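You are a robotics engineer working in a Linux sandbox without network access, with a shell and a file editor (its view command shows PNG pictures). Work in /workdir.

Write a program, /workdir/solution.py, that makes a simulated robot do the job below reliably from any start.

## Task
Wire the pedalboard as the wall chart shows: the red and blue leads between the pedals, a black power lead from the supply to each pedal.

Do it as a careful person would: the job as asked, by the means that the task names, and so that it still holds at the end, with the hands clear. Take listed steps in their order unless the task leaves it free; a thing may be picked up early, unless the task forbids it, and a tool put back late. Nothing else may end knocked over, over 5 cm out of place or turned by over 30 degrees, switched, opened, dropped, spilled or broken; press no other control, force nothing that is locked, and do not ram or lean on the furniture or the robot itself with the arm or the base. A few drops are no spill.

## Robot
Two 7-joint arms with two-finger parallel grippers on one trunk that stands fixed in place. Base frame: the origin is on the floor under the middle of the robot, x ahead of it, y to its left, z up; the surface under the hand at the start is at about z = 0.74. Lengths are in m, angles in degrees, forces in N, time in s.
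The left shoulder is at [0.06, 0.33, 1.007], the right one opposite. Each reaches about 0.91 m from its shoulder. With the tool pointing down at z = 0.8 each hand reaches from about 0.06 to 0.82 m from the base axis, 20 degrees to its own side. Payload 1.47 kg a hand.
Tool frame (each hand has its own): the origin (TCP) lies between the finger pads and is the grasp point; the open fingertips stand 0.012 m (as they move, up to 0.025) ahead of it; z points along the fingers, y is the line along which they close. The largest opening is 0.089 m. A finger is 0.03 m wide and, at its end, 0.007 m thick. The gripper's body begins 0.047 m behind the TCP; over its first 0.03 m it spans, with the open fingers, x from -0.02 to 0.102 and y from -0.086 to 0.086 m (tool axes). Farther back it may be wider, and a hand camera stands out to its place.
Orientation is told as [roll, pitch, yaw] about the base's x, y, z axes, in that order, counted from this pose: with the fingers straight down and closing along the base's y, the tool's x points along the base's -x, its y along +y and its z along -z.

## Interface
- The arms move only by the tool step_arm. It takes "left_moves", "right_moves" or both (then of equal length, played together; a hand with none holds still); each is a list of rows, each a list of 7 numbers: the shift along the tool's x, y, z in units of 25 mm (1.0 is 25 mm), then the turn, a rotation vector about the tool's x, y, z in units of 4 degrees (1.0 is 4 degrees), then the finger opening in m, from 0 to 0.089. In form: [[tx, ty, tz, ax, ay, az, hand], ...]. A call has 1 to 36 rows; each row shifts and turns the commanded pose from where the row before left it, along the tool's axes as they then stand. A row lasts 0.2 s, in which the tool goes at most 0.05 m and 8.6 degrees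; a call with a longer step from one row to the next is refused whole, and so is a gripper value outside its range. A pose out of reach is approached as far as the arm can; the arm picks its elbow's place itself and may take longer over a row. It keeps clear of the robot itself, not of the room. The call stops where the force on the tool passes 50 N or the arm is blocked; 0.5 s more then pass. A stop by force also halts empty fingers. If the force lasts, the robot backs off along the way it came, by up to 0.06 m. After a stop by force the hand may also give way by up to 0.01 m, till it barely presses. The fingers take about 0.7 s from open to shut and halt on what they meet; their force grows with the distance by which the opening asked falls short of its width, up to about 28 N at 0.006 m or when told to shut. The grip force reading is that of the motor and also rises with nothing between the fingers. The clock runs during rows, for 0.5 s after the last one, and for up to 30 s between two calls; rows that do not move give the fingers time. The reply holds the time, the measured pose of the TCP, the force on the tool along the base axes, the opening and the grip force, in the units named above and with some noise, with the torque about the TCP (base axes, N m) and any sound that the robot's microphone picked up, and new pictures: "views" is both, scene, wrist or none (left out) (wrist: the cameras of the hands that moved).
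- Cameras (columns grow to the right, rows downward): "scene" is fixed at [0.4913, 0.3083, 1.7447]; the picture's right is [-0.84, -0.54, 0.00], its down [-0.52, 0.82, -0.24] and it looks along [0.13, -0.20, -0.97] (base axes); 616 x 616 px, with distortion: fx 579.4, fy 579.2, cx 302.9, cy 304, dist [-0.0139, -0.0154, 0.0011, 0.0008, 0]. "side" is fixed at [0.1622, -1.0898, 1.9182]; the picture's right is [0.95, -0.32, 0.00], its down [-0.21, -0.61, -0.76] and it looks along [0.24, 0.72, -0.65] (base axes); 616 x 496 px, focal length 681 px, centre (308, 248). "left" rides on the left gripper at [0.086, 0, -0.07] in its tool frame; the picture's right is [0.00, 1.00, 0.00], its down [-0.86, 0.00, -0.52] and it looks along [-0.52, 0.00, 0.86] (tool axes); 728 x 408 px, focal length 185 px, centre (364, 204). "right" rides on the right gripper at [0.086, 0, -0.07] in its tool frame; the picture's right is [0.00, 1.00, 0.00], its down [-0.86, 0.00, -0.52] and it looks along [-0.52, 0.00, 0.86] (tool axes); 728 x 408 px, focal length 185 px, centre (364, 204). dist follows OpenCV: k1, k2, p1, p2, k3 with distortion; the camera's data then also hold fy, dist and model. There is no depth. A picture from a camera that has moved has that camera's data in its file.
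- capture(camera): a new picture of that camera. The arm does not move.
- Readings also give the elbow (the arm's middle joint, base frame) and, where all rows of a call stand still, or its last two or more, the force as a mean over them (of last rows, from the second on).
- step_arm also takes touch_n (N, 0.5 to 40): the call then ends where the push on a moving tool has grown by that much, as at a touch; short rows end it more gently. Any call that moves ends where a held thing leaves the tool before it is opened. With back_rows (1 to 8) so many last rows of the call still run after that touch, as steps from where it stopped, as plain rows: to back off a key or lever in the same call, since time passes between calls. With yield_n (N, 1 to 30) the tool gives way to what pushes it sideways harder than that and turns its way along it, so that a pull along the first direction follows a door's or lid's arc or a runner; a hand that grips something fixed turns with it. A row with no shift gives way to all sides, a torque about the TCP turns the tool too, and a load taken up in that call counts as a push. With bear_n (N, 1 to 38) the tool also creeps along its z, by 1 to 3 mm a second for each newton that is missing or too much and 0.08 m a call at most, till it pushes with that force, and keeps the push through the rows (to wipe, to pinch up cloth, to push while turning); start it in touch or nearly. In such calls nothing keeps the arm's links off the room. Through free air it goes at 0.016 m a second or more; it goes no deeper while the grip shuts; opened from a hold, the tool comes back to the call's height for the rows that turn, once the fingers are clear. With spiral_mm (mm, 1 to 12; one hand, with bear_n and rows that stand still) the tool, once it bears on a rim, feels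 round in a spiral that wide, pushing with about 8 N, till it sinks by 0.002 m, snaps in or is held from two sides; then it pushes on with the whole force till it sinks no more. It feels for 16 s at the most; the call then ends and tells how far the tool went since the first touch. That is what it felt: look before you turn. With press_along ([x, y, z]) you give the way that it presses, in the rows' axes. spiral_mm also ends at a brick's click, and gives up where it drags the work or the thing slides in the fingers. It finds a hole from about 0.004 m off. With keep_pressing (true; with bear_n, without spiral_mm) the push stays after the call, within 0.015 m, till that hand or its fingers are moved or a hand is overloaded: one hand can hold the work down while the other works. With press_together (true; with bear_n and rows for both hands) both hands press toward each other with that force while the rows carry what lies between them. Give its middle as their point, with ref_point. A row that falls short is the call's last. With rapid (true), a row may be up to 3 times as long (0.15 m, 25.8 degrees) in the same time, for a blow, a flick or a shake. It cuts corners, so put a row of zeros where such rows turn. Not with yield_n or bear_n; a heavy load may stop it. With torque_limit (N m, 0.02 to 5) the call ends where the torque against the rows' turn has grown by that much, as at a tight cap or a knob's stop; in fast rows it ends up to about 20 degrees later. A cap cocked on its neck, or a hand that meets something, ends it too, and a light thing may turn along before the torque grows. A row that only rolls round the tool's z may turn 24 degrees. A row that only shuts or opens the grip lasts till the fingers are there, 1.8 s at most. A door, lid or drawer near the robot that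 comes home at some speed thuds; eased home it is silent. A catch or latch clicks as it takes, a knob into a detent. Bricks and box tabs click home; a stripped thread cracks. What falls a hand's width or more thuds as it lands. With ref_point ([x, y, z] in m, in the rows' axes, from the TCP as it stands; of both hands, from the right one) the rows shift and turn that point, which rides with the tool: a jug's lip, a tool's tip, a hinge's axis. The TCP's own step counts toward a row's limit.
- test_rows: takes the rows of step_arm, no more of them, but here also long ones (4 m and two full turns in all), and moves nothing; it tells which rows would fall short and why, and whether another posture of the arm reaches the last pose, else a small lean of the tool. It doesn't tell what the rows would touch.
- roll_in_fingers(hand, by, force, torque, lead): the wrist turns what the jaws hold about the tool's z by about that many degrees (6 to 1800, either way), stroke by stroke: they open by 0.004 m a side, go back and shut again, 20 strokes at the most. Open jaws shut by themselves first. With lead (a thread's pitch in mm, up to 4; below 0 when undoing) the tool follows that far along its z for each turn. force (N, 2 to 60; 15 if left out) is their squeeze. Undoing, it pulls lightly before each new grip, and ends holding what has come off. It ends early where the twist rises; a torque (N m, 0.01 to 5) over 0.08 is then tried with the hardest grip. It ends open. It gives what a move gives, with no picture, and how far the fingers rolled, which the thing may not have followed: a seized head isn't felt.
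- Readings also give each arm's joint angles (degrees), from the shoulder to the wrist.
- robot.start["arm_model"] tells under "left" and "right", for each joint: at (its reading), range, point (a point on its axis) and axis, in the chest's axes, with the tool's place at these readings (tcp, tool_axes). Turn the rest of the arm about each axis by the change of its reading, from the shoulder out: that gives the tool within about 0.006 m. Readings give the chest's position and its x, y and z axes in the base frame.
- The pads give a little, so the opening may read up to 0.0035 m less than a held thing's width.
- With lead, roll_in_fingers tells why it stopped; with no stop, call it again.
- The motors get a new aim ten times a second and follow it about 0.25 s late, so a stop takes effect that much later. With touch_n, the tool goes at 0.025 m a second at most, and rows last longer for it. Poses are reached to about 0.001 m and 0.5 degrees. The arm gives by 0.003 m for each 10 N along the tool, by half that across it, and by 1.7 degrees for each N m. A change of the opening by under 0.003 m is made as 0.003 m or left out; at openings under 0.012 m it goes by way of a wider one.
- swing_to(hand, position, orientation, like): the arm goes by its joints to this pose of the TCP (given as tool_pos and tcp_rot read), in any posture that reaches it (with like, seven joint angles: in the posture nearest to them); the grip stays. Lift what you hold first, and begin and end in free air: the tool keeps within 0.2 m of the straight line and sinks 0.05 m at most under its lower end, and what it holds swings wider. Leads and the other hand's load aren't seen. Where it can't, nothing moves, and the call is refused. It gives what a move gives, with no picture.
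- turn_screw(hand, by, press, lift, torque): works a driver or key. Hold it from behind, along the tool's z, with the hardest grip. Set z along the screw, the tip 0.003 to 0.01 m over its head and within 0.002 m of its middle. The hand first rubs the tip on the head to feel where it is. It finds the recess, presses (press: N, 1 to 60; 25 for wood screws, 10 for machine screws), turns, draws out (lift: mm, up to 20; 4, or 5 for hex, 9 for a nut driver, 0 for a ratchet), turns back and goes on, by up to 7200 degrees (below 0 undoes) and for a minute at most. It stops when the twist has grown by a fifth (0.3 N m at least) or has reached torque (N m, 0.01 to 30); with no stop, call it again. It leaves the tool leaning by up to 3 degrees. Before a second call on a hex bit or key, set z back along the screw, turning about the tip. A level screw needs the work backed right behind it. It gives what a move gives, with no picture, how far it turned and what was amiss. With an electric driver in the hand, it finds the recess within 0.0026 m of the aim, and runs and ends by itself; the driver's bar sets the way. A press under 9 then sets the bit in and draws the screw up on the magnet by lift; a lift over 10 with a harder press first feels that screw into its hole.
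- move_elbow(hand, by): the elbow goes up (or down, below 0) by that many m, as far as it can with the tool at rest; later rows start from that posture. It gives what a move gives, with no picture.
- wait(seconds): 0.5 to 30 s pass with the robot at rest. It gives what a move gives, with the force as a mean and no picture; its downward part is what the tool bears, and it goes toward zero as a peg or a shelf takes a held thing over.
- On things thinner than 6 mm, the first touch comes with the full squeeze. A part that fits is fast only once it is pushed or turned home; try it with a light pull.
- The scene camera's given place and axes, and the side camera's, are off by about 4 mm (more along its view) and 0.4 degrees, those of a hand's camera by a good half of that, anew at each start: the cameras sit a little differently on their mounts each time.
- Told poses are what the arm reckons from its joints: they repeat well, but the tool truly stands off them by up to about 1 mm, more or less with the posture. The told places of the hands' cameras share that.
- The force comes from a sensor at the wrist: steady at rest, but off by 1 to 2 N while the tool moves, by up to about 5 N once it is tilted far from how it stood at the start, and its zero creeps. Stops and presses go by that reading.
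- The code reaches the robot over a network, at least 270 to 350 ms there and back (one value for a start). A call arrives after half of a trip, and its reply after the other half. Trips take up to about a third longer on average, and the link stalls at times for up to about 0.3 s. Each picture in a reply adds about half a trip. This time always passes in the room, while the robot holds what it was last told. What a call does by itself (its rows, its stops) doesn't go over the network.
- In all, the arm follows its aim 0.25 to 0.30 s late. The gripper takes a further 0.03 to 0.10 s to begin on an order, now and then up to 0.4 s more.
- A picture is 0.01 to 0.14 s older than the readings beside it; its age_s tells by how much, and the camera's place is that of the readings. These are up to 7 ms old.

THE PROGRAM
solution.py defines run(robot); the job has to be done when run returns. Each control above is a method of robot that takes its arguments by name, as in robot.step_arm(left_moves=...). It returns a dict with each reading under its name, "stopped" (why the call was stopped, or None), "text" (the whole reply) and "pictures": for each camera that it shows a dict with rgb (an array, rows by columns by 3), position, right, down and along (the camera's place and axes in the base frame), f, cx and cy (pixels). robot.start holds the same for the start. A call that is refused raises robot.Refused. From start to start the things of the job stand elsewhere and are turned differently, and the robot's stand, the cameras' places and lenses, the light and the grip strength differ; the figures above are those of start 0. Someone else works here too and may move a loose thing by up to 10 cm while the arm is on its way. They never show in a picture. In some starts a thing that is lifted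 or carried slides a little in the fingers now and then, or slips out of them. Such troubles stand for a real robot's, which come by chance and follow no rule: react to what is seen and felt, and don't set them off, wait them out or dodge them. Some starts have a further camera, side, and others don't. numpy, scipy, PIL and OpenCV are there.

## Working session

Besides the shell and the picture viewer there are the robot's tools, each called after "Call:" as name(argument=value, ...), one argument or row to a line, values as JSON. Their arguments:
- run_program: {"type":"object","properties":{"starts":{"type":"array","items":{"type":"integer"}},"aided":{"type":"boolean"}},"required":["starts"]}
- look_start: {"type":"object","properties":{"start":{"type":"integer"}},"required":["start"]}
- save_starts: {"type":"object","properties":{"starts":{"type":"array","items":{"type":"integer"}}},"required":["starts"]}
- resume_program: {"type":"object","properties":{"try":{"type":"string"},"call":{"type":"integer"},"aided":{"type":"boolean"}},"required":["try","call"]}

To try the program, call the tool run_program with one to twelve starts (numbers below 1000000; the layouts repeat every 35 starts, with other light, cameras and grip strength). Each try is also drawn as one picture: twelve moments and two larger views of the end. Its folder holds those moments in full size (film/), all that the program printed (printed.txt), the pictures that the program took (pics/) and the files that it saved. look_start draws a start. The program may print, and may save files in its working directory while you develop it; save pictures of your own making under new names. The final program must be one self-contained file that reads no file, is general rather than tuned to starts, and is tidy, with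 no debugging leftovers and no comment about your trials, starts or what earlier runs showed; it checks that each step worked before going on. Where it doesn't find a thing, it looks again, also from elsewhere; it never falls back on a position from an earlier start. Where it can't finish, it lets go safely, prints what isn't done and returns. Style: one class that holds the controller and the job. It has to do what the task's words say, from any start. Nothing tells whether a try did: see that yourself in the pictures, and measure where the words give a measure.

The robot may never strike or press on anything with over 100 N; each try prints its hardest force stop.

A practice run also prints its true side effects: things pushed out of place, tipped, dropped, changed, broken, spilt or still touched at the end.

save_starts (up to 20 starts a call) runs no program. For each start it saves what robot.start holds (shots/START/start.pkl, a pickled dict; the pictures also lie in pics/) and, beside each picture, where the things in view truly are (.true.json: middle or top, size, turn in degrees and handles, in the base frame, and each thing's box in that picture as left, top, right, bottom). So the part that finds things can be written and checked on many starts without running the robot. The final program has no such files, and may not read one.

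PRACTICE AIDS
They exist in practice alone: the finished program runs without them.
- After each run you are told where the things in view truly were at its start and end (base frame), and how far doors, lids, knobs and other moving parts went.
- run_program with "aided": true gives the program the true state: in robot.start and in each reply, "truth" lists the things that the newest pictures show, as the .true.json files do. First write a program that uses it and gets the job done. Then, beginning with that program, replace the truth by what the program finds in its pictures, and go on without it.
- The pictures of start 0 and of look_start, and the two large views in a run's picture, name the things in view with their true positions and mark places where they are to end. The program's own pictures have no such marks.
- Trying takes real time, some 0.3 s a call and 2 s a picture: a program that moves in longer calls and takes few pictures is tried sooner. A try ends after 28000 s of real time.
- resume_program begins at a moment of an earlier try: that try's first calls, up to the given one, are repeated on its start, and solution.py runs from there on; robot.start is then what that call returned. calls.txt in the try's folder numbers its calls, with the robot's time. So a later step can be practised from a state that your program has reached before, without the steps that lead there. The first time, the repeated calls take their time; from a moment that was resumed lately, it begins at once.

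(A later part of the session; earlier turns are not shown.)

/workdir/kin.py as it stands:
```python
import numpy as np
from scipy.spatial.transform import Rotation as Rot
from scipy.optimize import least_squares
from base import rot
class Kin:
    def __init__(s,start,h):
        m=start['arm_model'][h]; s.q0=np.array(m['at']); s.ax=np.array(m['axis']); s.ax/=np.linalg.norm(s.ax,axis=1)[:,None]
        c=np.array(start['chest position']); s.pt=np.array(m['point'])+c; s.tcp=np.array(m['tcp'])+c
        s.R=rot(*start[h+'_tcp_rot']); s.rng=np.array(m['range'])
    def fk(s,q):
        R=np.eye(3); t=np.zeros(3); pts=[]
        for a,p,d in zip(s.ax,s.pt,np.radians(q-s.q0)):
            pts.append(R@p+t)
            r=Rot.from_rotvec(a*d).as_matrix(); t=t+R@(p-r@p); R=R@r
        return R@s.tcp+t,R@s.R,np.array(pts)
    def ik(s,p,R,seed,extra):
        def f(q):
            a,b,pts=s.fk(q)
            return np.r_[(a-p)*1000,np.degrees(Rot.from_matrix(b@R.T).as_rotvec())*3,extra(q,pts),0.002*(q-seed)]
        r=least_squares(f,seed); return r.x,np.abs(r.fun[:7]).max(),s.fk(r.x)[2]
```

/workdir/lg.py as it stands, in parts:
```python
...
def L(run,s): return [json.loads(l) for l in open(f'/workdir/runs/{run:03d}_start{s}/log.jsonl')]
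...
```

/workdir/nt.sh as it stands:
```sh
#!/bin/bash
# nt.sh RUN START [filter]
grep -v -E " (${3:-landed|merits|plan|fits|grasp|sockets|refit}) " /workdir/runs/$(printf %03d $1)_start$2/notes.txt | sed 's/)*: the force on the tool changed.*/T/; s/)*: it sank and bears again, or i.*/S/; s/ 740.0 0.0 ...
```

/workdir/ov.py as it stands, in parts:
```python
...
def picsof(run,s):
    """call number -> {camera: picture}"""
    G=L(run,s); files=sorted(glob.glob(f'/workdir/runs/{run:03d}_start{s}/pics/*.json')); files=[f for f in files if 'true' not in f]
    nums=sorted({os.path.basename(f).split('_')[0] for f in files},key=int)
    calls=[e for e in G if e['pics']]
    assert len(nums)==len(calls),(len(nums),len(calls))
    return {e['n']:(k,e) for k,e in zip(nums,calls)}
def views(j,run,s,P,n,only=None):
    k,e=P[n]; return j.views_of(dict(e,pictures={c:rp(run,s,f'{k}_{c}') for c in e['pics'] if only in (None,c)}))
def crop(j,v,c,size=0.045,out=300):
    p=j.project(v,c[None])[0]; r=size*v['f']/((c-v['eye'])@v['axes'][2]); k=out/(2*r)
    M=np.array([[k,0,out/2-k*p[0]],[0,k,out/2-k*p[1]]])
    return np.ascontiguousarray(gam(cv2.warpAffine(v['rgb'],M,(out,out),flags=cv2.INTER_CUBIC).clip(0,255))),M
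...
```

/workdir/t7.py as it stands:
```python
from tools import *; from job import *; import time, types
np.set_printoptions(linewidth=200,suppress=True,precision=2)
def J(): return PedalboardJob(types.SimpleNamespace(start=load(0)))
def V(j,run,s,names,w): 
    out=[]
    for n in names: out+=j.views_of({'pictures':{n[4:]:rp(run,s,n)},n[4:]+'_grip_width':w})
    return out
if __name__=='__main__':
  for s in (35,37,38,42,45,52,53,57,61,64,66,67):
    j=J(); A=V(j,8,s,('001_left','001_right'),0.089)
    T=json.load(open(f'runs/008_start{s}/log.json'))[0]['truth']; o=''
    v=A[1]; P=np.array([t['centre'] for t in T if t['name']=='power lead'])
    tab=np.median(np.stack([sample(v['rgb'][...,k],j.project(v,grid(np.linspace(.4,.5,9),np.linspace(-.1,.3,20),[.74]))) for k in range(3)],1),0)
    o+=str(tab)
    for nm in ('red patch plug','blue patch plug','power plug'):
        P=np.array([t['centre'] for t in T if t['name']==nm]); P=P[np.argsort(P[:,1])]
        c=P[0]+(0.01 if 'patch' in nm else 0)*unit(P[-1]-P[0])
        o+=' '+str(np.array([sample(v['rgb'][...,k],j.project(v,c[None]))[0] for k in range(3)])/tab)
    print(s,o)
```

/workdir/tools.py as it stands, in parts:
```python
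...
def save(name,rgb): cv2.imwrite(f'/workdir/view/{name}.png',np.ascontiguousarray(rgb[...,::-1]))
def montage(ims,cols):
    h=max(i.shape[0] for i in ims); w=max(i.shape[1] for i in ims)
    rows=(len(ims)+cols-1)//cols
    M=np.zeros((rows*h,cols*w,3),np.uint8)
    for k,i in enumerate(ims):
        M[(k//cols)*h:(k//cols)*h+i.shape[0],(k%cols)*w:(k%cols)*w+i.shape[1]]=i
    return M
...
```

```bash
cd /workdir && ./nt.sh 21 121 'at|refit' | tail -62; ls runs/021_start121/pics | grep png | tail -40 | tr '\n' ' '; cat ov.py sv.py
```

```text
162 t=413 fits [555.4 308.5 746.0 0.0 0.0 90.0] [555.7 308.5 746.0 0.0 0.0 96.0] 0.70677084
164 t=419 landed [556.3 302.5 766.5 -0.0 -0.0 276.0] [0.5 0.5 10.1 0.1 0.2 0.1]
165 t=421 SETBACK the fingers landed on something beside the black plug
169 t=432 sockets [739.5 146.9 -1.5] 2/0.86 3/0.70 3/0.92 4/0.95 2/0.68 3/-0.34 [(111, 0.42, -0.0, -0.0), (120, 0.45, -1.0, -0.0)]
169 t=432 socket supply 2
169 t=432 plan [465.0 -72.5 746.0 0.0 0.0 276.0] right 180 True
172 t=440 fits [465.0 -72.5 746.0 0.0 0.0 276.0] [470.0 -73.2 746.0 0.0 0.0 294.0] 0.33047557
174 t=446 landed [467.5 -67.7 766.5 -0.0 -0.0 -246.0] [0.1 -0.9 7.5 0.1 0.0 -0.2]
175 t=449 SETBACK the fingers landed on something beside the black plug
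179 t=459 sockets [740.1 146.6 -1.6] 4/0.57 4/0.70 4/0.90 4/0.95 1/0.64 -1/-0.30 -1/-0.24 [(98, 0.37, 1.0, -0.0), (99, 0.37, 1.0, -0.0)]
179 t=459 socket supply 2
179 t=459 plan [464.1 -71.0 746.0 0.0 0.0 276.0] right 180 True
182 t=468 fits [464.1 -71.0 746.0 0.0 0.0 276.0] [462.8 -71.3 746.0 0.0 0.0 282.0] 0.3639206
184 t=474 landed [461.6 -65.4 766.5 -0.0 -0.0 -258.0] [0.8 -0.3 2.0 0.0 0.0 -0.1]
185 t=475 grasp [462.8 -71.3 746.0 0.0 0.0 282.0] 0.0119
197 t=508 sockets [740.7 147.1 -1.6] 4/0.82 4/0.53 4/0.93 3/0.92 2/0.71 5/-0.34 3/0.57 [(116, 0.48, 3.0, 0.0), (115, 0.48, 3.0, 0.0)]
197 t=508 socket compressor 9V
197 t=508 merits (478 353) 3.34 (556 308) 2.50 (451 -223) 1.52 (667 178) 2.25 (478 64) 1.14 (664 -45) 0.28 (667 -17) -0.00 (532 271) -0.01 (676 245) 0
197 t=508 plan [478.2 353.5 746.0 0.0 0.0 84.0] left 180 True
200 t=518 fits [478.2 353.5 746.0 0.0 0.0 84.0] [476.7 353.0 746.0 0.0 0.0 84.0] 0.8481095
202 t=524 landed [476.1 347.0 766.5 -0.0 -0.0 264.0] [0.2 -0.2 0.2 -0.1 0.1 -0.2]
203 t=525 grasp [476.7 353.0 746.0 0.0 0.0 84.0] 0.0115
216 t=568 sockets [739.8 147.0 -1.3] 3/0.80 3/0.72 3/0.89 3/0.92 2/0.69 1/-0.37 3/0.63 6/0.61 [(104, 0.39, 1.0, 1.0), (109, 0.41, 1.0, 1.0)]
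216 t=568 socket supply 1
216 t=568 plan [451.8 -225.5 746.0 0.0 0.0 264.0] right 180 True
219 t=576 fits [451.8 -225.5 746.0 0.0 0.0 264.0] [450.8 -223.0 746.0 0.0 0.0 264.0] 0.6874247
221 t=582 landed [451.5 -217.1 766.5 -0.0 -0.0 -276.0] [0.2 -0.4 0.4 0.0 -0.1 0.0]
222 t=584 grasp [450.8 -223.0 746.0 0.0 0.0 264.0] 0.0119
235 t=621 sockets [741.2 146.6 -1.6] 3/0.57 4/0.83 3/0.90 3/0.91 3/0.54 3/-0.30 3/0.57 5/0.76 3/0.68 [(114, 0.44, 3.0, 0.0), (110, 0.42, 3.0, 0.0)]
235 t=621 socket overdrive 9V
235 t=621 merits (555 308) 2.48 (673 251) 2.12 (567 202) 0.68 (666 -8) 0.77 (364 202) 0.58 (676 314) 0.49 (669 22) 0.54 (666 184) 2.35 (475 53) 0.91 (
235 t=621 plan [555.2 308.5 746.0 0.0 0.0 90.0] left 180 True
238 t=631 fits [555.2 308.5 746.0 0.0 0.0 90.0] [555.2 308.0 746.0 0.0 0.0 90.0] 0.6471595
240 t=636 landed [555.2 302.0 766.5 -0.0 -0.0 270.0] [0.1 0.6 10.0 0.3 -0.2 -0.2]
241 t=638 SETBACK the fingers landed on something beside the black plug
245 t=650 sockets [739.9 147.3 -1.2] 3/0.69 4/0.45 3/0.89 4/0.94 3/0.70 -2/-0.35 4/0.57 2/0.58 4/0.68 5/-0.18 [(135, 0.55, -1.0, 1.0), (135, 0.55, -1.
245 t=650 socket overdrive 9V
245 t=650 merits (555 310) 2.59 (664 -45) 0.57 (669 0) 0.27 (666 178) 2.85 (672 260) 0.59 (535 284) 2.31 (517 175) 0.71 (474 56) 0.94 (477 83) 0.85 (5
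245 t=650 SETBACK no loose black plug is in sight and in reach
249 t=660 sockets [739.7 147.1 -1.3] 3/0.75 3/0.71 3/0.90 3/0.92 2/0.67 2/-0.32 3/0.66 2/0.69 3/0.69 4/-0.29 [(105, 0.4, -0.0, -0.0), (107, 0.4, -0.0,
249 t=660 socket overdrive 9V
249 t=660 merits (555 310) 2.44 (666 -43) 0.29 (667 0) 0.45 (532 275) 0.49 (478 74) 0.83 (507 7) 0.69 (475 53) 0.90 (364 154) 0.38 (667 216) 2.61 (670
249 t=660 SETBACK no loose black plug is in sight and in reach
253 t=673 sockets [740.8 146.9 -1.6] 3/0.58 3/0.83 4/0.90 4/0.93 2/0.65 3/-0.26 3/0.54 3/0.77 3/0.65 12/-0.45 [(110, 0.42, 1.0, -0.0), (111, 0.42, 1.0
253 t=673 socket overdrive 9V
253 t=673 merits (554 310) 2.43 (673 251) 2.12 (667 -9) 1.01 (668 22) 0.65 (536 284) 2.02 (566 202) 0.63 (665 131) 0.45 (475 53) 0.89 (478 77) 0.80 (6
253 t=673 plan [554.8 310.0 746.0 0.0 0.0 90.0] left 180 True
256 t=682 fits [554.8 310.0 746.0 0.0 0.0 90.0] [556.3 308.0 746.0 0.0 0.0 90.0] 0.6632636
258 t=687 landed [556.3 302.0 766.5 -0.0 -0.0 270.0] [0.4 -0.0 10.0 -0.3 0.0 0.1]
259 t=690 SETBACK the fingers landed on something beside the black plug
263 t=700 sockets [740.1 147.4 -1.2] 3/0.62 3/0.49 3/0.88 3/0.95 2/0.74 -3/-0.35 4/0.56 5/0.57 4/0.71 6/-0.19 [(137, 0.56, -1.0, 1.0), (132, 0.54, -1.
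263 t=700 socket overdrive 9V
263 t=700 merits (668 -2) 0.34 (555 310) 2.59 (665 -45) 0.55 (672 260) 0.66 (666 178) 2.85 (536 283) 2.33 (477 76) 0.84 (518 173) 0.67 (474 55) 0.94 (
263 t=700 SETBACK no loose black plug is in sight and in reach
267 t=712 sockets [740.0 146.9 -1.3] 2/0.79 3/0.73 3/0.89 4/0.93 2/0.69 5/-0.39 3/0.66 2/0.61 4/0.66 4/-0.31 [(111, 0.41, -0.0, -1.0), (108, 0.4, 0.0,
267 t=712 socket overdrive 9V
267 t=712 merits (555 310) 2.46 (664 -43) 0.62 (669 1) 0.69 (532 277) 0.48 (507 7) 0.70 (475 52) 0.91 (478 76) 0.82 (364 157) 0.38 (510 -31) 0.99 (664
267 t=712 plan [555.5 310.0 746.0 0.0 0.0 90.0] left 180 True
270 t=721 fits [555.5 310.0 746.0 0.0 0.0 90.0] [555.5 308.0 746.0 0.0 0.0 90.0] 0.66552573
272 t=726 landed [555.5 302.0 766.5 -0.0 -0.0 270.0] [0.0 -0.2 10.2 0.0 0.2 0.1]
273 t=728 SETBACK the fingers landed on something beside the black plug
277 t=739 sockets [740.3 147.1 -1.4] 4/0.57 3/0.81 4/0.90 3/0.94 2/0.63 2/-0.32 2/0.64 2/0.78 4/0.67 12/-0.45 [(104, 0.39, 0.0, 0.0), (106, 0.4, 0.0, 
260_right.png 261_left.png 261_right.png 263_right.png 264_right.png 269_right.png 281_left.png 281_right.png 282_left.png 282_right.png 284_left.png 285_left.png 291_left.png 291_right.png 292_left.png 292_right.png 296_left.png 296_right.png 297_left.png 297_right.png 300_left.png 300_right.png 301_left.png 301_right.png 303_left.png 304_left.png 311_left.png 311_right.png 312_left.png 312_right.png 315_left.png 315_right.png 316_left.png 316_right.png 318_left.png 319_left.png 326_left.png 326_right.png 327_left.png 327_right.png from t7 import *
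from lg import L
import glob,os
def picsof(run,s):
    """call number -> {camera: picture}"""
    G=L(run,s); files=sorted(glob.glob(f'/workdir/runs/{run:03d}_start{s}/pics/*.json')); files=[f for f in files if 'true' not in f]
    nums=sorted({os.path.basename(f).split('_')[0] for f in files},key=int)
    calls=[e for e in G if e['pics']]
    assert len(nums)==len(calls),(len(nums),len(calls))
    return {e['n']:(k,e) for k,e in zip(nums,calls)}
def views(j,run,s,P,n,only=None):
    k,e=P[n]; return j.views_of(dict(e,pictures={c:rp(run,s,f'{k}_{c}') for c in e['pics'] if only in (None,c)}))
def crop(j,v,c,size=0.045,out=300):
    p=j.project(v,c[None])[0]; r=size*v['f']/((c-v['eye'])@v['axes'][2]); k=out/(2*r)
    M=np.array([[k,0,out/2-k*p[0]],[0,k,out/2-k*p[1]]])
    return np.ascontiguousarray(gam(cv2.warpAffine(v['rgb'],M,(out,out),flags=cv2.INTER_CUBIC).clip(0,255))),M
if __name__=='__main__':
  ims=[]
  for s,ns,col in ((13,(24,25,42,43),'red'),(13,(68,69,103,104),'blue'),(70,(7,8,71,72),'red')):
    j=J(); P=picsof(12,s)
    for n in ns:
        if n not in P: print('no',n,list(P)); continue
        v=views(j,12,s,P,n,'left')[0]; e=P[n][1]
        T=[t for t in e['truth'] if t['name']==col+' patch plug']; t=min(T,key=lambda t:math.dist(t['centre'][:2],e['left_tool_pos'][:2]))
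        ims.append(label(crop(j,v,np.array(t['centre']),0.06,360)[0],f"{s}/{n} t{t['tilt']}"))
  save('a',montage(ims,4))
from ov import *
import sys
def state(run,s,upto):
    j=J(); P=picsof(run,s); ks=list(P)
    j.board=j.search_board(views(j,run,s,P,0)); j.fit_board(views(j,run,s,P,ks[1])+views(j,run,s,P,ks[2]),True)
    names=[]
    for l in open(f'runs/{run:03d}_start{s}/notes.txt'):
        w=l.split()
        if w[2]=='socket' and int(w[0])<upto: names.append(' '.join(w[3:]))
    S={x.name:x for p in WIRING for x in p}
    j.seated={S[n] for n in names if n!=names[-1]}
    return j,P
def show(j,maps,plugs=()):
    im=(np.dstack([maps['red']+maps['black'],maps['black'],maps['blue']+maps['black']]).clip(0,1)*255).astype('u1')
    im=np.ascontiguousarray(im)
    for p,sc in plugs:
        a=((p[:2]-maps['corner'])/CELL)[::-1]; b=((place(p,[0.035,0,0])[:2]-maps['corner'])/CELL)[::-1]
        cv2.line(im,tuple(a.astype(int)),tuple(b.astype(int)),(0,255,0))
    return np.ascontiguousarray(im[::-1,::-1])
if __name__=='__main__':
    run,s=int(sys.argv[1]),int(sys.argv[2]); ims=[]
    for a in sys.argv[3:]:
        n,col=a.split(':'); n=int(n)
        j,P=state(run,s,n); V=views(j,run,s,P,n-1)+views(j,run,s,P,n); j.fit_board(V)
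        maps=j.colour_maps(V,(j.board[0]-0.45,-0.5),(j.board[0]+0.05,0.56)); F=j.find_plugs(maps,col)
        print(n,[(np.round(p[[0,1,5]]*[1e3,1e3,1]).tolist(),round(float(sc),2)) for p,sc in F])
        ims+=[show(j,maps,F),gam(V[2 if V[2]['name']=='left' else 3]['rgb'].astype('u1'))[:333]]
    save('a',montage(ims,2))
```

```bash
cd /workdir && cat > t26.py <<'E'
from ov import *
j=J(); P=picsof(21,121); ims=[]
for n in (237,238):
    if n not in P: print(list(P)); continue
    v=views(j,21,121,P,n,'left')[0]
    ims.append(crop(j,v,np.array([0.555,0.308,0.746]),0.07,480)[0])
print([ (t['name'],t['centre'],t.get('turn')) for t in P[238][1]['truth'] if 'plug' in t['name']])
save('a',montage(ims,2))
E
python t26.py
```

```text
[('red patch plug', [0.675, 0.241, 0.782], None), ('red patch plug', [0.676, 0.294, 0.782], None), ('blue patch plug', [0.673, 0.176, 0.782], None), ('blue patch plug', [0.671, 0.123, 0.782], None), ('power plug', [0.555, 0.308, 0.746], None), ('power plug', [0.658, -0.067, 0.782], None), ('power plug', [0.537, 0.285, 0.746], None), ('power plug', [0.659, 0.001, 0.783], None), ('power plug', [0.666, 0.209, 0.782], None), ('power plug', [0.659, -0.033, 0.782], None)]
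```

View /workdir/view/a.png

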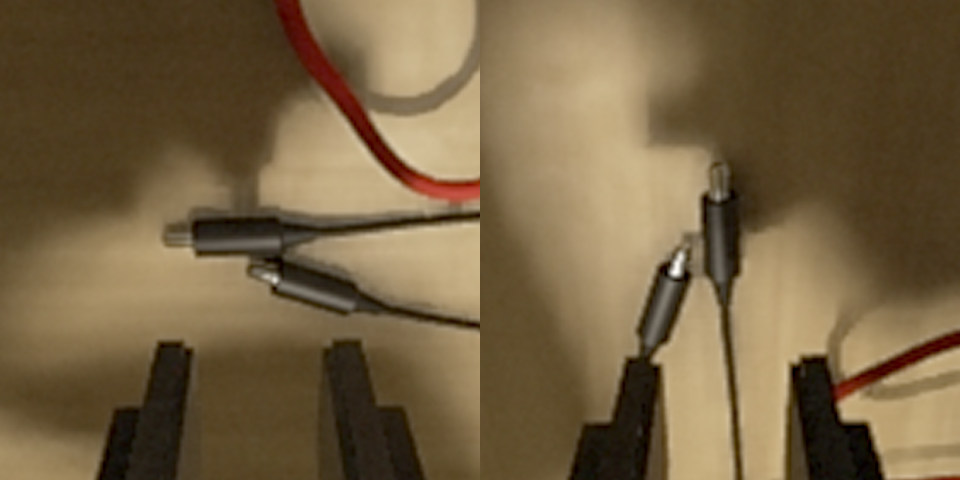

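```bash
cd /workdir && ./nt.sh 21 117 'at|refit|landed|grasp|sockets' | sed -n 14,60p; python - <<'E'
from lg import L
G=L(21,117)
last=None
for e in G:
    if e.get('truth') and len(e['pics'])>=2:
        print(e['n'],[tuple(int(1000*c) for c in t['centre']) for t in e['truth'] if t['name']=='power plug'])
E
```

```text
92 t=225 socket supply 3
92 t=225 plan [562.1 -186.5 746.0 0.0 0.0 270.0] right 180 True
95 t=236 fits [562.1 -186.5 746.0 0.0 0.0 270.0] [562.0 -179.0 746.0 0.0 0.0 276.0] 0.66570014
111 t=285 socket tuner 9V
111 t=285 merits (419 355) 0.95 (521 436) -2.06 (511 -148) 0.78 (524 -77) 0.77 (625 329) 2.82 (697 -75) 1.66 (664 233) 0.67 (668 161) 1.51 (694 -28) 0
111 t=285 plan [625.2 329.5 746.0 0.0 0.0 84.0] left 180 True
114 t=294 fits [625.2 329.5 746.0 0.0 0.0 84.0] [626.7 335.5 746.0 -8.0 0.0 78.0] 0.63293654
131 t=330 SETBACK the plug did not snap into tuner 9V
135 t=341 socket tuner 9V
135 t=341 merits (418 355) 0.94 (522 436) -2.08 (510 -147) 0.81 (523 -72) 0.76 (625 329) 3.34 (364 179) 0.71 (697 -71) 0.35 (696 -24) 0.65 (670 230) 0
135 t=341 plan [625.9 329.5 746.0 0.0 0.0 72.0] left 180 True
138 t=351 fits [625.9 329.5 746.0 0.0 0.0 72.0] [625.4 328.6 746.0 0.0 0.0 78.0] 0.68077403
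153 t=389 socket supply 2
153 t=389 plan [525.1 -72.5 746.0 0.0 0.0 270.0] right 180 True
156 t=399 fits [525.1 -72.5 746.0 0.0 0.0 270.0] [525.1 -70.5 746.0 0.0 0.0 270.0] 0.7564006
172 t=445 socket compressor 9V
172 t=445 merits (419 355) 0.94 (519 353) 3.54 (510 -148) 0.76 (678 236) 0.75 (701 -57) 0.12 (677 164) 0.83 (677 271) 0.74 (702 -88) 0.82 (317 -294) 0
172 t=445 plan [519.8 353.5 746.0 0.0 0.0 90.0] left 180 True
175 t=455 fits [519.8 353.5 746.0 0.0 0.0 90.0] [521.3 354.5 746.0 0.0 0.0 90.0] 0.8306299
190 t=499 socket supply 1
190 t=499 plan [511.1 -149.0 746.0 0.0 0.0 288.0] right 180 True
193 t=508 fits [511.1 -149.0 746.0 0.0 0.0 288.0] [509.1 -147.3 746.0 0.0 0.0 288.0] 0.76959425
209 t=550 socket overdrive 9V
209 t=550 merits (416 355) 3.43 (702 -55) 0.24 (678 167) 2.48 (707 -94) 0.50 (683 200) 2.13 (684 110) 2.00 (699 -12) 0.38 (500 86) 1.01 (579 176) 1.32
209 t=550 plan [416.3 355.0 746.0 0.0 0.0 96.0] left 180 True
212 t=560 fits [416.3 355.0 746.0 0.0 0.0 96.0] [416.4 353.0 746.0 0.0 0.0 102.0] 0.7940305
0 [(524, 441, 746), (521, -71, 746), (624, 325, 746), (560, -181, 746), (418, 354, 746), (508, -150, 746)]
4 [(524, 441, 746), (521, -71, 746), (624, 325, 746), (560, -181, 746), (418, 354, 746), (508, -150, 746)]
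5 [(524, 441, 746), (521, -71, 746), (624, 325, 746), (560, -181, 746), (418, 354, 746), (508, -150, 746)]
8 [(524, 441, 746), (521, -71, 746), (624, 325, 746), (560, -181, 746), (418, 354, 746), (508, -150, 746)]
9 [(524, 441, 746), (521, -71, 746), (624, 325, 746), (560, -181, 746), (418, 354, 746), (508, -150, 746)]
28 [(521, 435, 746), (521, -71, 746), (624, 325, 746), (560, -181, 746), (419, 353, 746), (508, -149, 746)]
29 [(521, 435, 746), (521, -71, 746), (624, 325, 746), (560, -181, 746), (419, 353, 746), (508, -149, 746)]
48 [(521, 435, 746), (521, -71, 746), (624, 325, 746), (560, -181, 746), (420, 353, 746), (510, -149, 746)]
49 [(521, 435, 746), (521, -71, 746), (624, 325, 746), (560, -181, 746), (420, 353, 746), (510, -149, 746)]
71 [(521, 435, 746), (521, -71, 746), (626, 327, 746), (560, -179, 746), (420, 353, 746), (509, -147, 746)]
72 [(521, 435, 746), (521, -71, 746), (626, 327, 746), (560, -179, 746), (420, 353, 746), (509, -147, 746)]
91 [(522, 435, 746), (523, -71, 746), (626, 327, 746), (560, -179, 746), (420, 353, 746), (509, -147, 746)]
92 [(522, 435, 746), (523, -71, 746), (626, 327, 746), (560, -179, 746), (420, 353, 746), (509, -147, 746)]
110 [(522, 435, 746), (523, -71, 746), (624, 326, 746), (689, -81, 782), (420, 353, 746), (509, -147, 746)]
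111 [(522, 435, 746), (523, -71, 746), (624, 326, 746), (689, -81, 782), (420, 353, 746), (509, -147, 746)]
134 [(522, 435, 746), (523, -71, 746), (625, 328, 746), (689, -79, 782), (420, 353, 746), (509, -147, 746)]
135 [(522, 435, 746), (523, -71, 746), (625, 328, 746), (689, -79, 782), (420, 353, 746), (509, -147, 746)]
152 [(522, 435, 746), (523, -71, 746), (666, 314, 782), (689, -78, 782), (420, 353, 746), (509, -147, 746)]
153 [(522, 435, 746), (523, -71, 746), (666, 314, 782), (689, -78, 782), (420, 353, 746), (509, -147, 746)]
171 [(521, 353, 746), (691, -45, 782), (667, 314, 782), (693, -79, 782), (420, 353, 746), (509, -147, 746)]
172 [(521, 353, 746), (691, -45, 782), (667, 314, 782), (693, -79, 782), (420, 353, 746), (509, -147, 746)]
189 [(675, 196, 783), (691, -45, 782), (667, 314, 782), (693, -79, 782), (420, 353, 746), (509, -147, 746)]
190 [(675, 196, 783), (691, -45, 782), (667, 314, 782), (693, -79, 782), (420, 353, 746), (509, -147, 746)]
208 [(676, 196, 782), (693, -45, 782), (667, 314, 782), (696, -79, 782), (417, 353, 746), (691, -11, 782)]
209 [(676, 196, 782), (693, -45, 782), (667, 314, 782), (696, -79, 782), (417, 353, 746), (691, -11, 782)]
227 [(676, 196, 782), (694, -45, 782), (667, 314, 782), (696, -79, 782), (685, 78, 782), (691, -11, 782)]
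228 [(676, 196, 782), (694, -45, 782), (667, 314, 782), (696, -79, 782), (685, 78, 782), (691, -11, 782)]
```

```bash
cd /workdir && cat runs/021_start117/printed.txt; ls runs/021_start117/film | head -30; ./nt.sh 21 117 'refit|sockets|merits' | sed -n '/socket tuner 9V/,/socket supply 2/p'; ./nt.sh 21 131 'sockets|merits|fits|plan|grasp|landed' | sed -n '/socket compressor OUT/,/socket overdrive IN/p;/socket supply 1/,/socket overdrive 9V/p'
```

```text
Setback: the plug did not snap into tuner 9V
All ten plugs are home.
time 607.3
00_0s.png
01_27s.png
02_57s.png
03_82s.png
04_106s.png
05_141s.png
06_186s.png
07_236s.png
08_301s.png
09_376s.png
10_514s.png
11_607s.png
111 t=285 socket tuner 9V
111 t=285 plan [625.2 329.5 746.0 0.0 0.0 84.0] left 180 True
114 t=294 fits [625.2 329.5 746.0 0.0 0.0 84.0] [626.7 335.5 746.0 -8.0 0.0 78.0] 0.63293654
116 t=300 landed [622.4 330.3 768.2 8.0 -0.0 258.0] [0.1 0.3 0.5 0.0 0.2 0.1]
117 t=301 grasp [626.7 335.5 746.0 -8.0 0.0 78.0] 0.0115
120 t=310 at [ 8.4 -1.4 0.5] [-0.8 -0.8 0.6] T
122 t=312 at [17.1 -0.2 0.3] [-6.5 -1.7 2.6] 
123 t=313 at [17.1 -0.1 0.3] [-3.1 -2.2 1.4] 
125 t=315 at [23.2 0.6 0.4] [-14.7 -3.1 5.8] 
127 t=320 at [-9.6 2.2 1. ] [ 0.3 0.2 -0.4] 
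131 t=330 SETBACK the plug did not snap into tuner 9V
135 t=341 socket tuner 9V
135 t=341 plan [625.9 329.5 746.0 0.0 0.0 72.0] left 180 True
138 t=351 fits [625.9 329.5 746.0 0.0 0.0 72.0] [625.4 328.6 746.0 0.0 0.0 78.0] 0.68077403
140 t=357 landed [624.2 322.7 766.5 -0.0 -0.0 258.0] [-0.3 -0.7 0.7 0.1 0.2 0.0]
141 t=358 grasp [625.4 328.6 746.0 0.0 0.0 78.0] 0.0120
144 t=366 at [-1.7 -0.7 -0.1] [-0.2 0.4 -0.5] T
145 t=375 at [ 3.6 -1.1 -0.6] [-2. 0. 0.4] S
147 t=377 at [ 9.4 -1.1 -0.5] [-15.3 -1.7 4.9] snap 
153 t=389 socket supply 2
48 t=120 socket compressor OUT
55 t=140 refit [756.4 169.3 8.7] [-0.6 -1.0 -0.3] [(66, 0.69, -1.0, -2.0), (65, 0.68, -1.0, -2.0)]
57 t=145 at [2.6 0.8 0.1] [-1.1 1. 0. ] T
58 t=150 at [16.9 1.8 1. ] [-1.9 0.7 -1. ] S
60 t=153 at [18.6 1.7 -0.7] [ 1.1 -0.5 -1.3] T
62 t=155 at [23.2 1.6 -2.1] [-30.6 -0.7 8. ] 
63 t=156 at [23.2 1.7 -2.1] [ 2.5 0.1 -2. ] 
65 t=159 at [32.5 1.5 -2.4] [-18.9 -0.6 5. ] 
67 t=161 at [31.9 1.7 -2. ] [-3.8 -0.8 0.2] T
69 t=165 SETBACK the plug did not snap into compressor OUT
73 t=174 socket compressor OUT
75 t=179 refit [758.6 170.7 8.7] [-2.8 -0.8 0.2] [(62, 0.63, -3.0, -0.0), (61, 0.62, -3.0, -0.0)]
79 t=187 at [18.3 0.3 -0.3] [-2.1 2.6 -1.4] 
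81 t=189 at [24.3 0.1 -2.4] [-30. 1.2 6.5] snap 
88 t=203 socket overdrive IN
180 t=449 socket supply 1
187 t=469 refit [765.6 169.5 9.5] [-0.1 -3.2 -0.1] [(86, 0.61, 0.0, -3.0), (86, 0.61, 0.0, -3.0)]
189 t=473 at [ 0.1 2. -0.5] [-1.4 1.7 0.8] T
190 t=485 at [8.3 1.8 0.9] [-0.4 0.5 -3.4] S
192 t=487 at [7.8 1.8 0.9] [-8.9 -1.9 5.6] 
193 t=488 at [-1.3 -0.2 -0.8] [-0.1 0.8 0.1] 
195 t=490 at [ 3.8 -1.5 -3. ] [-7. -1.5 1.3] 
197 t=493 at [-18.4 -3. -4.7] [ 0. 0.7 -0.3] 
201 t=505 SETBACK the plug did not snap into supply 1
205 t=514 socket supply 1
212 t=534 refit [767.6 170.0 9.8] [-2.5 -2.2 0.1] [(77, 0.52, -3.0, -2.0), (76, 0.51, -3.0, -2.0)]
214 t=538 at [ 0.6 1.8 -0.6] [-0.9 2.7 0.5] T
215 t=551 at [6.8 1.3 0.1] [-1.4 1. -2.2] S
217 t=553 at [ 6.2 1.4 -0.1] [-6.2 -2.2 3. ] 
218 t=554 at [-2.9 0.8 -0.7] [-0.3 0.8 0. ] 
220 t=557 at [ 4.3 1.1 -1.2] [-4.2 -1.2 1.9] 
222 t=560 at [-20.4 0.9 -3.2] [ 0.3 0.8 -0.2] 
226 t=572 SETBACK the plug did not snap into supply 1
229 t=580 SETBACK the board was not found
233 t=589 socket supply 1
240 t=611 refit [768.5 168.9 10.1] [-2.7 -4.1 0.1] [(72, 0.47, -3.0, -4.0), (61, 0.44, -3.0, -2.0)]
242 t=616 at [ 1.8 -2.1 0.3] [ 0. 1.1 -0.3] T
243 t=625 at [ 6.6 2.3 -0.8] [-1. 0.2 -2.4] S
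245 t=628 at [ 6. 2.5 -0.6] [-7.7 -1.1 4.4] 
246 t=630 at [-3.2 2.8 -1.9] [0. 0.8 0.2] 
248 t=632 at [ 2.1 3.7 -2.8] [-11.2 -4.3 4.3] 
250 t=635 at [-19.8 3.6 -4.5] [-0.1 0.8 0.3] 
254 t=647 SETBACK the plug did not snap into supply 1
258 t=658 socket supply 1
265 t=679 refit [769.8 169.3 10.0] [-0.6 -2.1 -0.3] [(99, 0.7, 0.0, -2.0), (99, 0.7, 0.0, -2.0)]
267 t=683 at [ 1. -0.4 1.1] [-0.6 0.5 0.6] T
268 t=693 at [ 9.3 2.3 -0.9] [-0.1 0.7 0.5] snap S
274 t=705 socket overdrive 9V
```

```bash
cd /workdir && cat lg.py; python lg.py 21 131 184 198 right | cut -c1-330; python gr.py "[(21,131),(21,117)]" | cut -c1-200
```

```text
import json,sys,glob,numpy as np
from kin import Kin
def L(run,s): return [json.loads(l) for l in open(f'/workdir/runs/{run:03d}_start{s}/log.jsonl')]
def show(run,s,a,b,hand='left'):
    G=L(run,s); K=Kin(G[0],'left')
    N={}
    for l in open(f'/workdir/runs/{run:03d}_start{s}/notes.txt'): N.setdefault(int(l.split()[0]),[]).append(l.split(None,2)[2].strip())
    for e in G:
        if a<=e['n']<=b:
            h=hand
            q=np.array(e['left_joint angles']); p=K.fk(q)[2]
            ar=e['args']; nr=len(ar.get('left_moves',ar.get('right_moves',[])))
            print(e['n'],'%.0f'%e['time_s'],e['call'][:5],nr,''.join(k[0].upper() for k in ar if 'moves' in k),np.round(np.array(e[h+'_tool_pos'])*1e3).astype(int).tolist(),np.round(e[h+'_tcp_rot']).astype(int).tolist(),'F',np.round(e[h+'_wrist_force']).astype(int).tolist(),
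              *(('J7 %d e %d c %d'%(q[6],e['left_elbow'][1]*1e3,(0.83*e['left_elbow'][1]+0.17*p[5,1])*1e3),) if h=='left' else ()),(e['stopped'] or '')[15:75],'SNAP' if 'snap' in e['text'] else '')
            for n in N.get(e['n'],[]): print('      ',n[:200])
if __name__=='__main__': show(int(sys.argv[1]),int(sys.argv[2]),int(sys.argv[3]),int(sys.argv[4]),*sys.argv[5:])
184 459 step_ 1 R [483, -196, 816] [0, 0, 84] F [0, 1, 0]  
185 463 step_ 17 R [483, -196, 767] [0, 0, 84] F [0, 0, 0]  
       landed [483.0 -195.6 766.5 -0.0 -0.0 -276.0] [0.4 -0.0 0.4 0.2 0.2 0.1]
186 464 step_ 1 R [483, -196, 767] [0, 0, 84] F [0, 1, 0]  
       grasp [482.4 -201.5 746.0 0.0 0.0 264.0] 0.0119
187 469 step_ 18 R [690, 4, 850] [-20, 0, -170] F [0, 1, 1]  
       refit [765.6 169.5 740.0 0.0 0.0 9.5] [-0.1 -3.2 0.0 0.0 0.0 -0.1] [(86, 0.61, 0.0, -3.0), (86, 0.61, 0.0, -3.0)]
188 471 step_ 5 R [696, 1, 801] [-20, 0, -170] F [0, 1, 0]  
189 473 step_ 7 R [704, 4, 802] [-20, 0, -170] F [-1, 2, 1] 6 (right hand): the force on the tool changed by as much as  
       at [ 0.1  2.  -0.5] [-1.4  1.7  0.8]  ): the force on the tool changed
190 485 step_ 3 R [714, 4, 803] [-24, -3, -170] F [0, 0, -3] 3 (right hand): it sank and bears again, or is held from two 
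       at [8.3 1.8 0.9] [-0.4  0.5 -3.4]  ): it sank and bears again, or i
       at [8.3 1.8 0.9] [-0.4  0.5 -3.4]  ): it sank and bears again, or i
191 486 step_ 1 R [711, 3, 803] [-24, -3, -170] F [-1, 0, 1]  
192 487 step_ 1 R [713, 4, 803] [-24, -3, -170] F [-9, -2, 6]  
       at [7.8 1.8 0.9] [-8.9 -1.9  5.6]
193 488 step_ 1 R [704, 1, 801] [-24, -3, -170] F [0, 1, 0]  
       at [-1.3 -0.2 -0.8] [-0.1  0.8  0.1]
194 489 step_ 1 R [692, -3, 798] [-24, -3, -170] F [0, 1, 0]  
195 490 step_ 1 R [710, 1, 798] [-24, -4, -170] F [-7, -2, 1]  
       at [ 3.8 -1.5 -3. ] [-7.  -1.5  1.3]
196 492 step_ 1 R [701, -2, 796] [-24, -3, -170] F [0, 1, 0]  
197 493 step_ 5 R [688, -3, 796] [-24, -3, -170] F [0, 1, 0]  
       at [-18.4  -3.   -4.7] [ 0.   0.7 -0.3]
198 499 step_ 22 R [474, -197, 784] [0, 0, 84] F [0, 1, 0]  

15 tuner OUT       true-fit [ 0.6 -0.1  0. ] z 747.0/747.0 pitch 0.0/0.0 tilt 90 | moved in hand [ 1.   0.7 -0.6] 90
35 compressor IN   true-fit [ 0.  -0.4  0.5] z 748.0/748.8 pitch 7.5/7.5 tilt 82 | moved in hand [1.1 0.7 0.3] 90
54 compressor OUT  true-fit [-0.  -1.4  0. ] z 747.0/747.0 pitch 0.0/0.0 tilt 90 | moved in hand [-0.1  1.9  0.5] 90
78 compressor OUT  true-fit [ 9.9 66.7  0.3] z 782.0/747.0 pitch -3.0/0.0 tilt 90 
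94 overdrive IN    true-fit [ 0.9 -1.3  2.6] z 750.0/748.8 pitch 7.5/7.5 tilt 82 | moved in hand [ 0.7 -0.1 -0.3] 88
113 supply 3        true-fit [-2.5  2.2  0. ] z 746.0/746.0 pitch 0.0/0.0 tilt 90 | moved in hand [ 0.  -1.5  0.7] 89
131 tuner 9V        true-fit [ 0.9 -0.9  0. ] z 746.0/746.0 pitch 0.0/0.0 tilt 90 | moved in hand [0.1 1.3 0.3] 90
149 supply 2        true-fit [-1.8  1.8  0. ] z 746.0/746.0 pitch 0.0/0.0 tilt 90 | moved in hand [ 0.5 -2.6  0.6] 90
168 compressor 9V   true-fit [ 1.  -0.3  0. ] z 746.0/746.0 pitch 0.0/0.0 tilt 90 | moved in hand [-0.3  0.9  0.3] 90
186 supply 1        true-fit [-1.8  2.4  0. ] z 746.0/746.0 pitch 0.0/0.0 tilt 90 | moved in hand [ 0.1 -2.  -0.8] 90
211 supply 1        true-fit [-1.6  2.1  0. ] z 746.0/746.0 pitch 0.0/0.0 tilt 90 | moved in hand [ 0.1 -2.5 -0.4] 90
239 supply 1        true-fit [-2.1  2.2  0. ] z 746.0/746.0 pitch 0.0/0.0 tilt 90 | moved in hand [-0.8 -1.9  0.2] 90
264 supply 1        true-fit [-2.3  1.8  0. ] z 746.0/746.0 pitch 0.0/0.0 tilt 90 | moved in hand [-0.1 -2.1 -0.1] 90
280 overdrive 9V    true-fit [ 0.  -1.1  0. ] z 746.0/746.0 pitch 0.0/0.0 tilt 90 | moved in hand [0.8 0.5 0.2] 90

15 tuner OUT       true-fit [1.5 1.  0. ] z 747.0/747.0 pitch 0.0/0.0 tilt 90 | moved in hand [ 0.9 -1.   0.4] 90
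35 compressor IN   true-fit [1.1 1.2 0.7] z 748.0/748.8 pitch 7.5/7.5 tilt 82 | moved in hand [-0.7 -2.   0.1] 90
55 compressor OUT  true-fit [-0.3  0.2  0. ] z 747.0/747.0 pitch 0.0/0.0 tilt 90 | moved in hand [ 0.2 -0.4  0.4] 90
78 overdrive IN    true-fit [0.8 0.2 0.6] z 748.0/748.8 pitch 7.5/7.5 tilt 82 | moved in hand [ 0.3 -0.3 -0.2] 90
98 supply 3        true-fit [-0.2 -2.   0. ] z 746.0/746.0 pitch 0.0/0.0 tilt 90 | moved in hand [1.7 2.4 0.4] 91
117 tuner 9V        true-fit [-9.9  0.7  0.1] z 746.0/746.0 pitch 0.0/0.0 tilt 90 | moved in hand [ 0.5 -0.4 -0.6] 90
141 tuner 9V        true-fit [-0.7  0.3  0. ] z 746.0/746.0 pitch 0.0/0.0 tilt 90 | moved in hand [ 0.  -0.3 -0.1] 91
159 supply 2        true-fit [ 0.5 -2.1  0. ] z 746.0/746.0 pitch 0.0/0.0 tilt 90 | moved in hand [0.2 2.5 0.4] 90
178 compressor 9V   true-fit [-1.5  0.3  0. ] z 746.0/746.0 pitch 0.0/0.0 tilt 90 | moved in hand [ 0.7 -0.5  0.2] 90
196 supply 1        true-fit [-0.3 -0.   0. ] z 746.0/746.0 pitch 0.0/0.0 tilt 90 | moved in hand [-0.2  0.3  0.6] 90
215 overdrive 9V    true-fit [-0.1 -0.6  0. ] z 746.0/746.0 pitch 0.0/0.0 tilt 90 | moved in hand [-0.   1.1 -0.8] 90
```

```bash
cd /workdir && cat kin.py; python - <<'E'
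from lg import L
G=L(21,131)
for n in (189,190,192,193,195):
    e=G[n]; print(n,e['args'].get('right_moves',[[]])[-1][:6],e['right_joint angles'],e['right_tcp_rot']); print('   ',e['text'][:420].replace('\n',' | '))
print(G[0]['arm_model']['right'])
E
```

```text
import numpy as np
from scipy.spatial.transform import Rotation as Rot
from scipy.optimize import least_squares
from base import rot
class Kin:
    def __init__(s,start,h):
        m=start['arm_model'][h]; s.q0=np.array(m['at']); s.ax=np.array(m['axis']); s.ax/=np.linalg.norm(s.ax,axis=1)[:,None]
        c=np.array(start['chest position']); s.pt=np.array(m['point'])+c; s.tcp=np.array(m['tcp'])+c
        s.R=rot(*start[h+'_tcp_rot']); s.rng=np.array(m['range'])
    def fk(s,q):
        R=np.eye(3); t=np.zeros(3); pts=[]
        for a,p,d in zip(s.ax,s.pt,np.radians(q-s.q0)):
            pts.append(R@p+t)
            r=Rot.from_rotvec(a*d).as_matrix(); t=t+R@(p-r@p); R=R@r
        return R@s.tcp+t,R@s.R,np.array(pts)
    def ik(s,p,R,seed,extra):
        def f(q):
            a,b,pts=s.fk(q)
            return np.r_[(a-p)*1000,np.degrees(Rot.from_matrix(b@R.T).as_rotvec())*3,extra(q,pts),0.002*(q-seed)]
        r=least_squares(f,seed); return r.x,np.abs(r.fun[:7]).max(),s.fk(r.x)[2]
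189 [0.115004194208381, 9.02736862125718e-05, 3.122365870824411e-05, 0.0, 0.0, 0.0] [4.8, 68.2, 38.5, 50.3, -17.0, 63.9, 17.3] [-20.4, -0.1, -170.0]
    time_s: 473.3 | left_tool_pos: [0.5804, 0.3099, 0.9796] | left_tcp_rot: [0.0, 0.1, 179.8] | left_wrist_force: [-0.8, -0.6, 0.0] | left_ft_torque: [0.1, -0.11, 0.0] | left_grip_width: 0.0883 | left_grip_force: 0.1 | left_joint angles: [69.2, 41.4, -88.1, 100.9, 42.0, 80.5, -26.9] | left_elbow: [0.1781, 0.1659, 1.2262] | right_tool_pos: [0.7042, 0.0041, 0.8019] | right_tcp_rot: [-20.4, -0.1, -170.0] | right_wrist_force: [-1.4, 1.7, 0.8] | rig
190 [0.0, 0.0, 0.0, 0.0, 0.0, 0.0] [11.5, 79.1, 38.2, 25.8, -13.4, 77.3, 13.1] [-24.2, -3.4, -169.9]
    time_s: 484.8 | left_tool_pos: [0.5805, 0.3099, 0.9796] | left_tcp_rot: [0.0, 0.1, 179.8] | left_wrist_force: [-0.8, -0.8, 0.2] | left_mean force: [-0.69, -0.6, 0.0] | left_ft_torque: [0.13, -0.12, 0.0] | left_grip_width: 0.0883 | left_grip_force: 0.1 | left_joint angles: [69.2, 41.3, -88.1, 100.9, 42.0, 80.5, -26.9] | left_elbow: [0.1779, 0.167, 1.226] | right_tool_pos: [0.7137, 0.0037, 0.8029] | right_tcp_rot: [-24.2, -3.4, -169.9] | righ
192 [0.5387997188756483, -0.0077673079966562916, -0.031603955013624965, 0.0, 0.0, 0.0] [11.5, 79.3, 38.6, 25.6, -13.7, 77.4, 13.2] [-24.2, -3.4, -169.9]
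    time_s: 487.0 | left_tool_pos: [0.5802, 0.3097, 0.9798] | left_tcp_rot: [0.0, 0.1, 179.8] | left_wrist_force: [-0.5, -0.8, 0.2] | left_ft_torque: [0.13, -0.07, 0.0] | left_grip_width: 0.0883 | left_grip_force: 0.0 | left_joint angles: [69.2, 41.3, -88.0, 100.9, 42.0, 80.5, -26.8] | left_elbow: [0.1779, 0.167, 1.226] | right_tool_pos: [0.7132, 0.0036, 0.8029] | right_tcp_rot: [-24.2, -3.4, -169.9] | right_wrist_force: [-8.9, -1.9, 5.6] | rig
193 [-0.4391553567769239, 0.008655877733449432, 0.03253048048825905, 0.0, 0.0, 0.0] [4.5, 72.1, 41.3, 44.1, -15.7, 68.9, 15.6] [-24.1, -3.2, -170.1]
    time_s: 488.2 | left_tool_pos: [0.5803, 0.31, 0.9796] | left_tcp_rot: [0.0, 0.1, 179.8] | left_wrist_force: [-0.7, -0.8, 0.0] | left_ft_torque: [0.13, -0.1, 0.0] | left_grip_width: 0.0883 | left_grip_force: 0.1 | left_joint angles: [69.2, 41.3, -88.1, 100.9, 42.0, 80.5, -26.9] | left_elbow: [0.1779, 0.167, 1.226] | right_tool_pos: [0.7043, 0.0009, 0.8007] | right_tcp_rot: [-24.1, -3.2, -170.1] | right_wrist_force: [-0.1, 0.8, 0.1] | right_f
195 [0.7723783374853557, -0.012417609398550704, -0.04175146587418082, 0.0, 0.0, 0.0] [7.6, 75.8, 40.4, 35.3, -15.3, 73.1, 14.4] [-24.1, -3.6, -169.9]
    time_s: 490.4 | left_tool_pos: [0.5802, 0.3096, 0.9798] | left_tcp_rot: [0.0, 0.1, 179.7] | left_wrist_force: [-0.6, -0.9, 0.1] | left_ft_torque: [0.14, -0.09, 0.0] | left_grip_width: 0.0883 | left_grip_force: 0.1 | left_joint angles: [69.2, 41.3, -88.1, 100.9, 42.0, 80.5, -26.8] | left_elbow: [0.1779, 0.1661, 1.226] | right_tool_pos: [0.7096, 0.0012, 0.7982] | right_tcp_rot: [-24.1, -3.6, -169.9] | right_wrist_force: [-7.0, -1.5, 1.3] | ri
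{'at': [53.88, -18.74, -15.79, 118.64, -5.1, 79.49, -140.2], 'range': [[-175.0, 175.0], [-116.0, 118.0], [-175.0, 175.0], [-3.0, 181.0], [-175.0, 175.0], [-95.0, 178.0], [-175.0, 175.0]], 'point': [[0.06, -0.33, 0.0], [0.06, -0.33, 0.0], [0.0045, -0.406, 0.2775], [0.0442, -0.3758, 0.2937], [0.3181, -0.1564, 0.3071], [0.3181, -0.1564, 0.3071], [0.3765, -0.1078, 0.21]], 'axis': [[0.0, 0.0, 1.0], [-0.8078, 0.5895, 0.0], [-0.1894, -0.2595, 0.947], [-0.6254, 0.7754, 0.0874], [0.7551, 0.6297, -0.1826], [-0.6404, 0.768, 0.0001], [-0.0002, -0.0001, -1.0]], 'slides': [False, False, False, False, False, False, False], 'tcp': [0.3764, -0.1078, 0.0602], 'tool_axes': [[-1.0, -0.0004, 0.0002], [-0.0004, 1.0, -0.0001], [-0.0002, -0.0001, -1.0]]}
```

```bash
cd /workdir && cat t7.py | head -40; cat t17.py | head -40; cat ed.py
```

```text
from tools import *; from job import *; import time, types
np.set_printoptions(linewidth=200,suppress=True,precision=2)
def J(): return PedalboardJob(types.SimpleNamespace(start=load(0)))
def V(j,run,s,names,w): 
    out=[]
    for n in names: out+=j.views_of({'pictures':{n[4:]:rp(run,s,n)},n[4:]+'_grip_width':w})
    return out
if __name__=='__main__':
  for s in (35,37,38,42,45,52,53,57,61,64,66,67):
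    j=J(); A=V(j,8,s,('001_left','001_right'),0.089)
    T=json.load(open(f'runs/008_start{s}/log.json'))[0]['truth']; o=''
    v=A[1]; P=np.array([t['centre'] for t in T if t['name']=='power lead'])
    tab=np.median(np.stack([sample(v['rgb'][...,k],j.project(v,grid(np.linspace(.4,.5,9),np.linspace(-.1,.3,20),[.74]))) for k in range(3)],1),0)
    o+=str(tab)
    for nm in ('red patch plug','blue patch plug','power plug'):
        P=np.array([t['centre'] for t in T if t['name']==nm]); P=P[np.argsort(P[:,1])]
        c=P[0]+(0.01 if 'patch' in nm else 0)*unit(P[-1]-P[0])
        o+=' '+str(np.array([sample(v['rgb'][...,k],j.project(v,c[None]))[0] for k in range(3)])/tab)
    print(s,o)
from tools import *
from job import *
import pickle
B=pickle.load(open('boards2.pkl','rb'))
class R: start=load(0)
def plugs_of(T,name):
    lead=[t for t in T if t['name']==name.replace('plug','lead')]
    P=[t for t in T if t['name']==name]; out=[]
    for t in P:
        c=np.array(t['centre']); 
        others=[np.array(u['centre']) for u in P if u is not t]
        span=0.216 if 'patch' in name else 0.511
        o=min(others,key=lambda u:abs(np.linalg.norm(u-c)-span)); d=unit(c-o)
        out.append(np.r_[c-d*(0.01 if 'patch' in name else 0),0,0,np.degrees(np.arctan2(d[1],d[0]))])
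    return out
for s in range(35):
    j=PedalboardJob(R); b=B[s]; j.board=np.array([b[0],b[1],0.74,0,0,np.degrees(b[2])]); T=truth(s); out='%2d'%s
    for (so,pa),name in zip(WIRING,('red patch plug','blue patch plug')):
        P=sorted(plugs_of(T,name), key=lambda plug: abs(local(j.board, plug[:3])[1] - so.y + 0.05))
        try:
            p,h,d=j.plan(P,so,pa); out+=' | %s %4d %s %d %s roll %d'%(so.colour,p[5],h.hand,h.turn,d,j.clear_roll(h,p))
        except Setback as e: out+=' | NONE'
        j.seated|={so,pa}
    P=plugs_of(T,'power plug')
    for p in P:
        if p[1]<0.1:
            j.other_end=p[:2]+[0,0.51]
            try: p,h,d=j.plan([p],*WIRING[2]); out+=' | ok' if d else ' | %s %d'%(h.hand,h.turn)
            except Setback: out+=' | NONE'
    if 'False' in out or 'NONE' in out or 'roll 0' not in out or out.count('ok')<3 or out.count('roll 0')<2: print(out)
def sub(f,a,b):
    f='/workdir/src/'+f+'.py'
    s=open(f).read(); assert s.count(a)==1,(f,s.count(a),a); open(f,'w').write(s.replace(a,b))
def between(f,a,b,new):
    f='/workdir/src/'+f+'.py'
    s=open(f).read(); i=s.index(a); k=s.index(b,i+1) if b else len(s); open(f,'w').write(s[:i]+new+s[k:])
```

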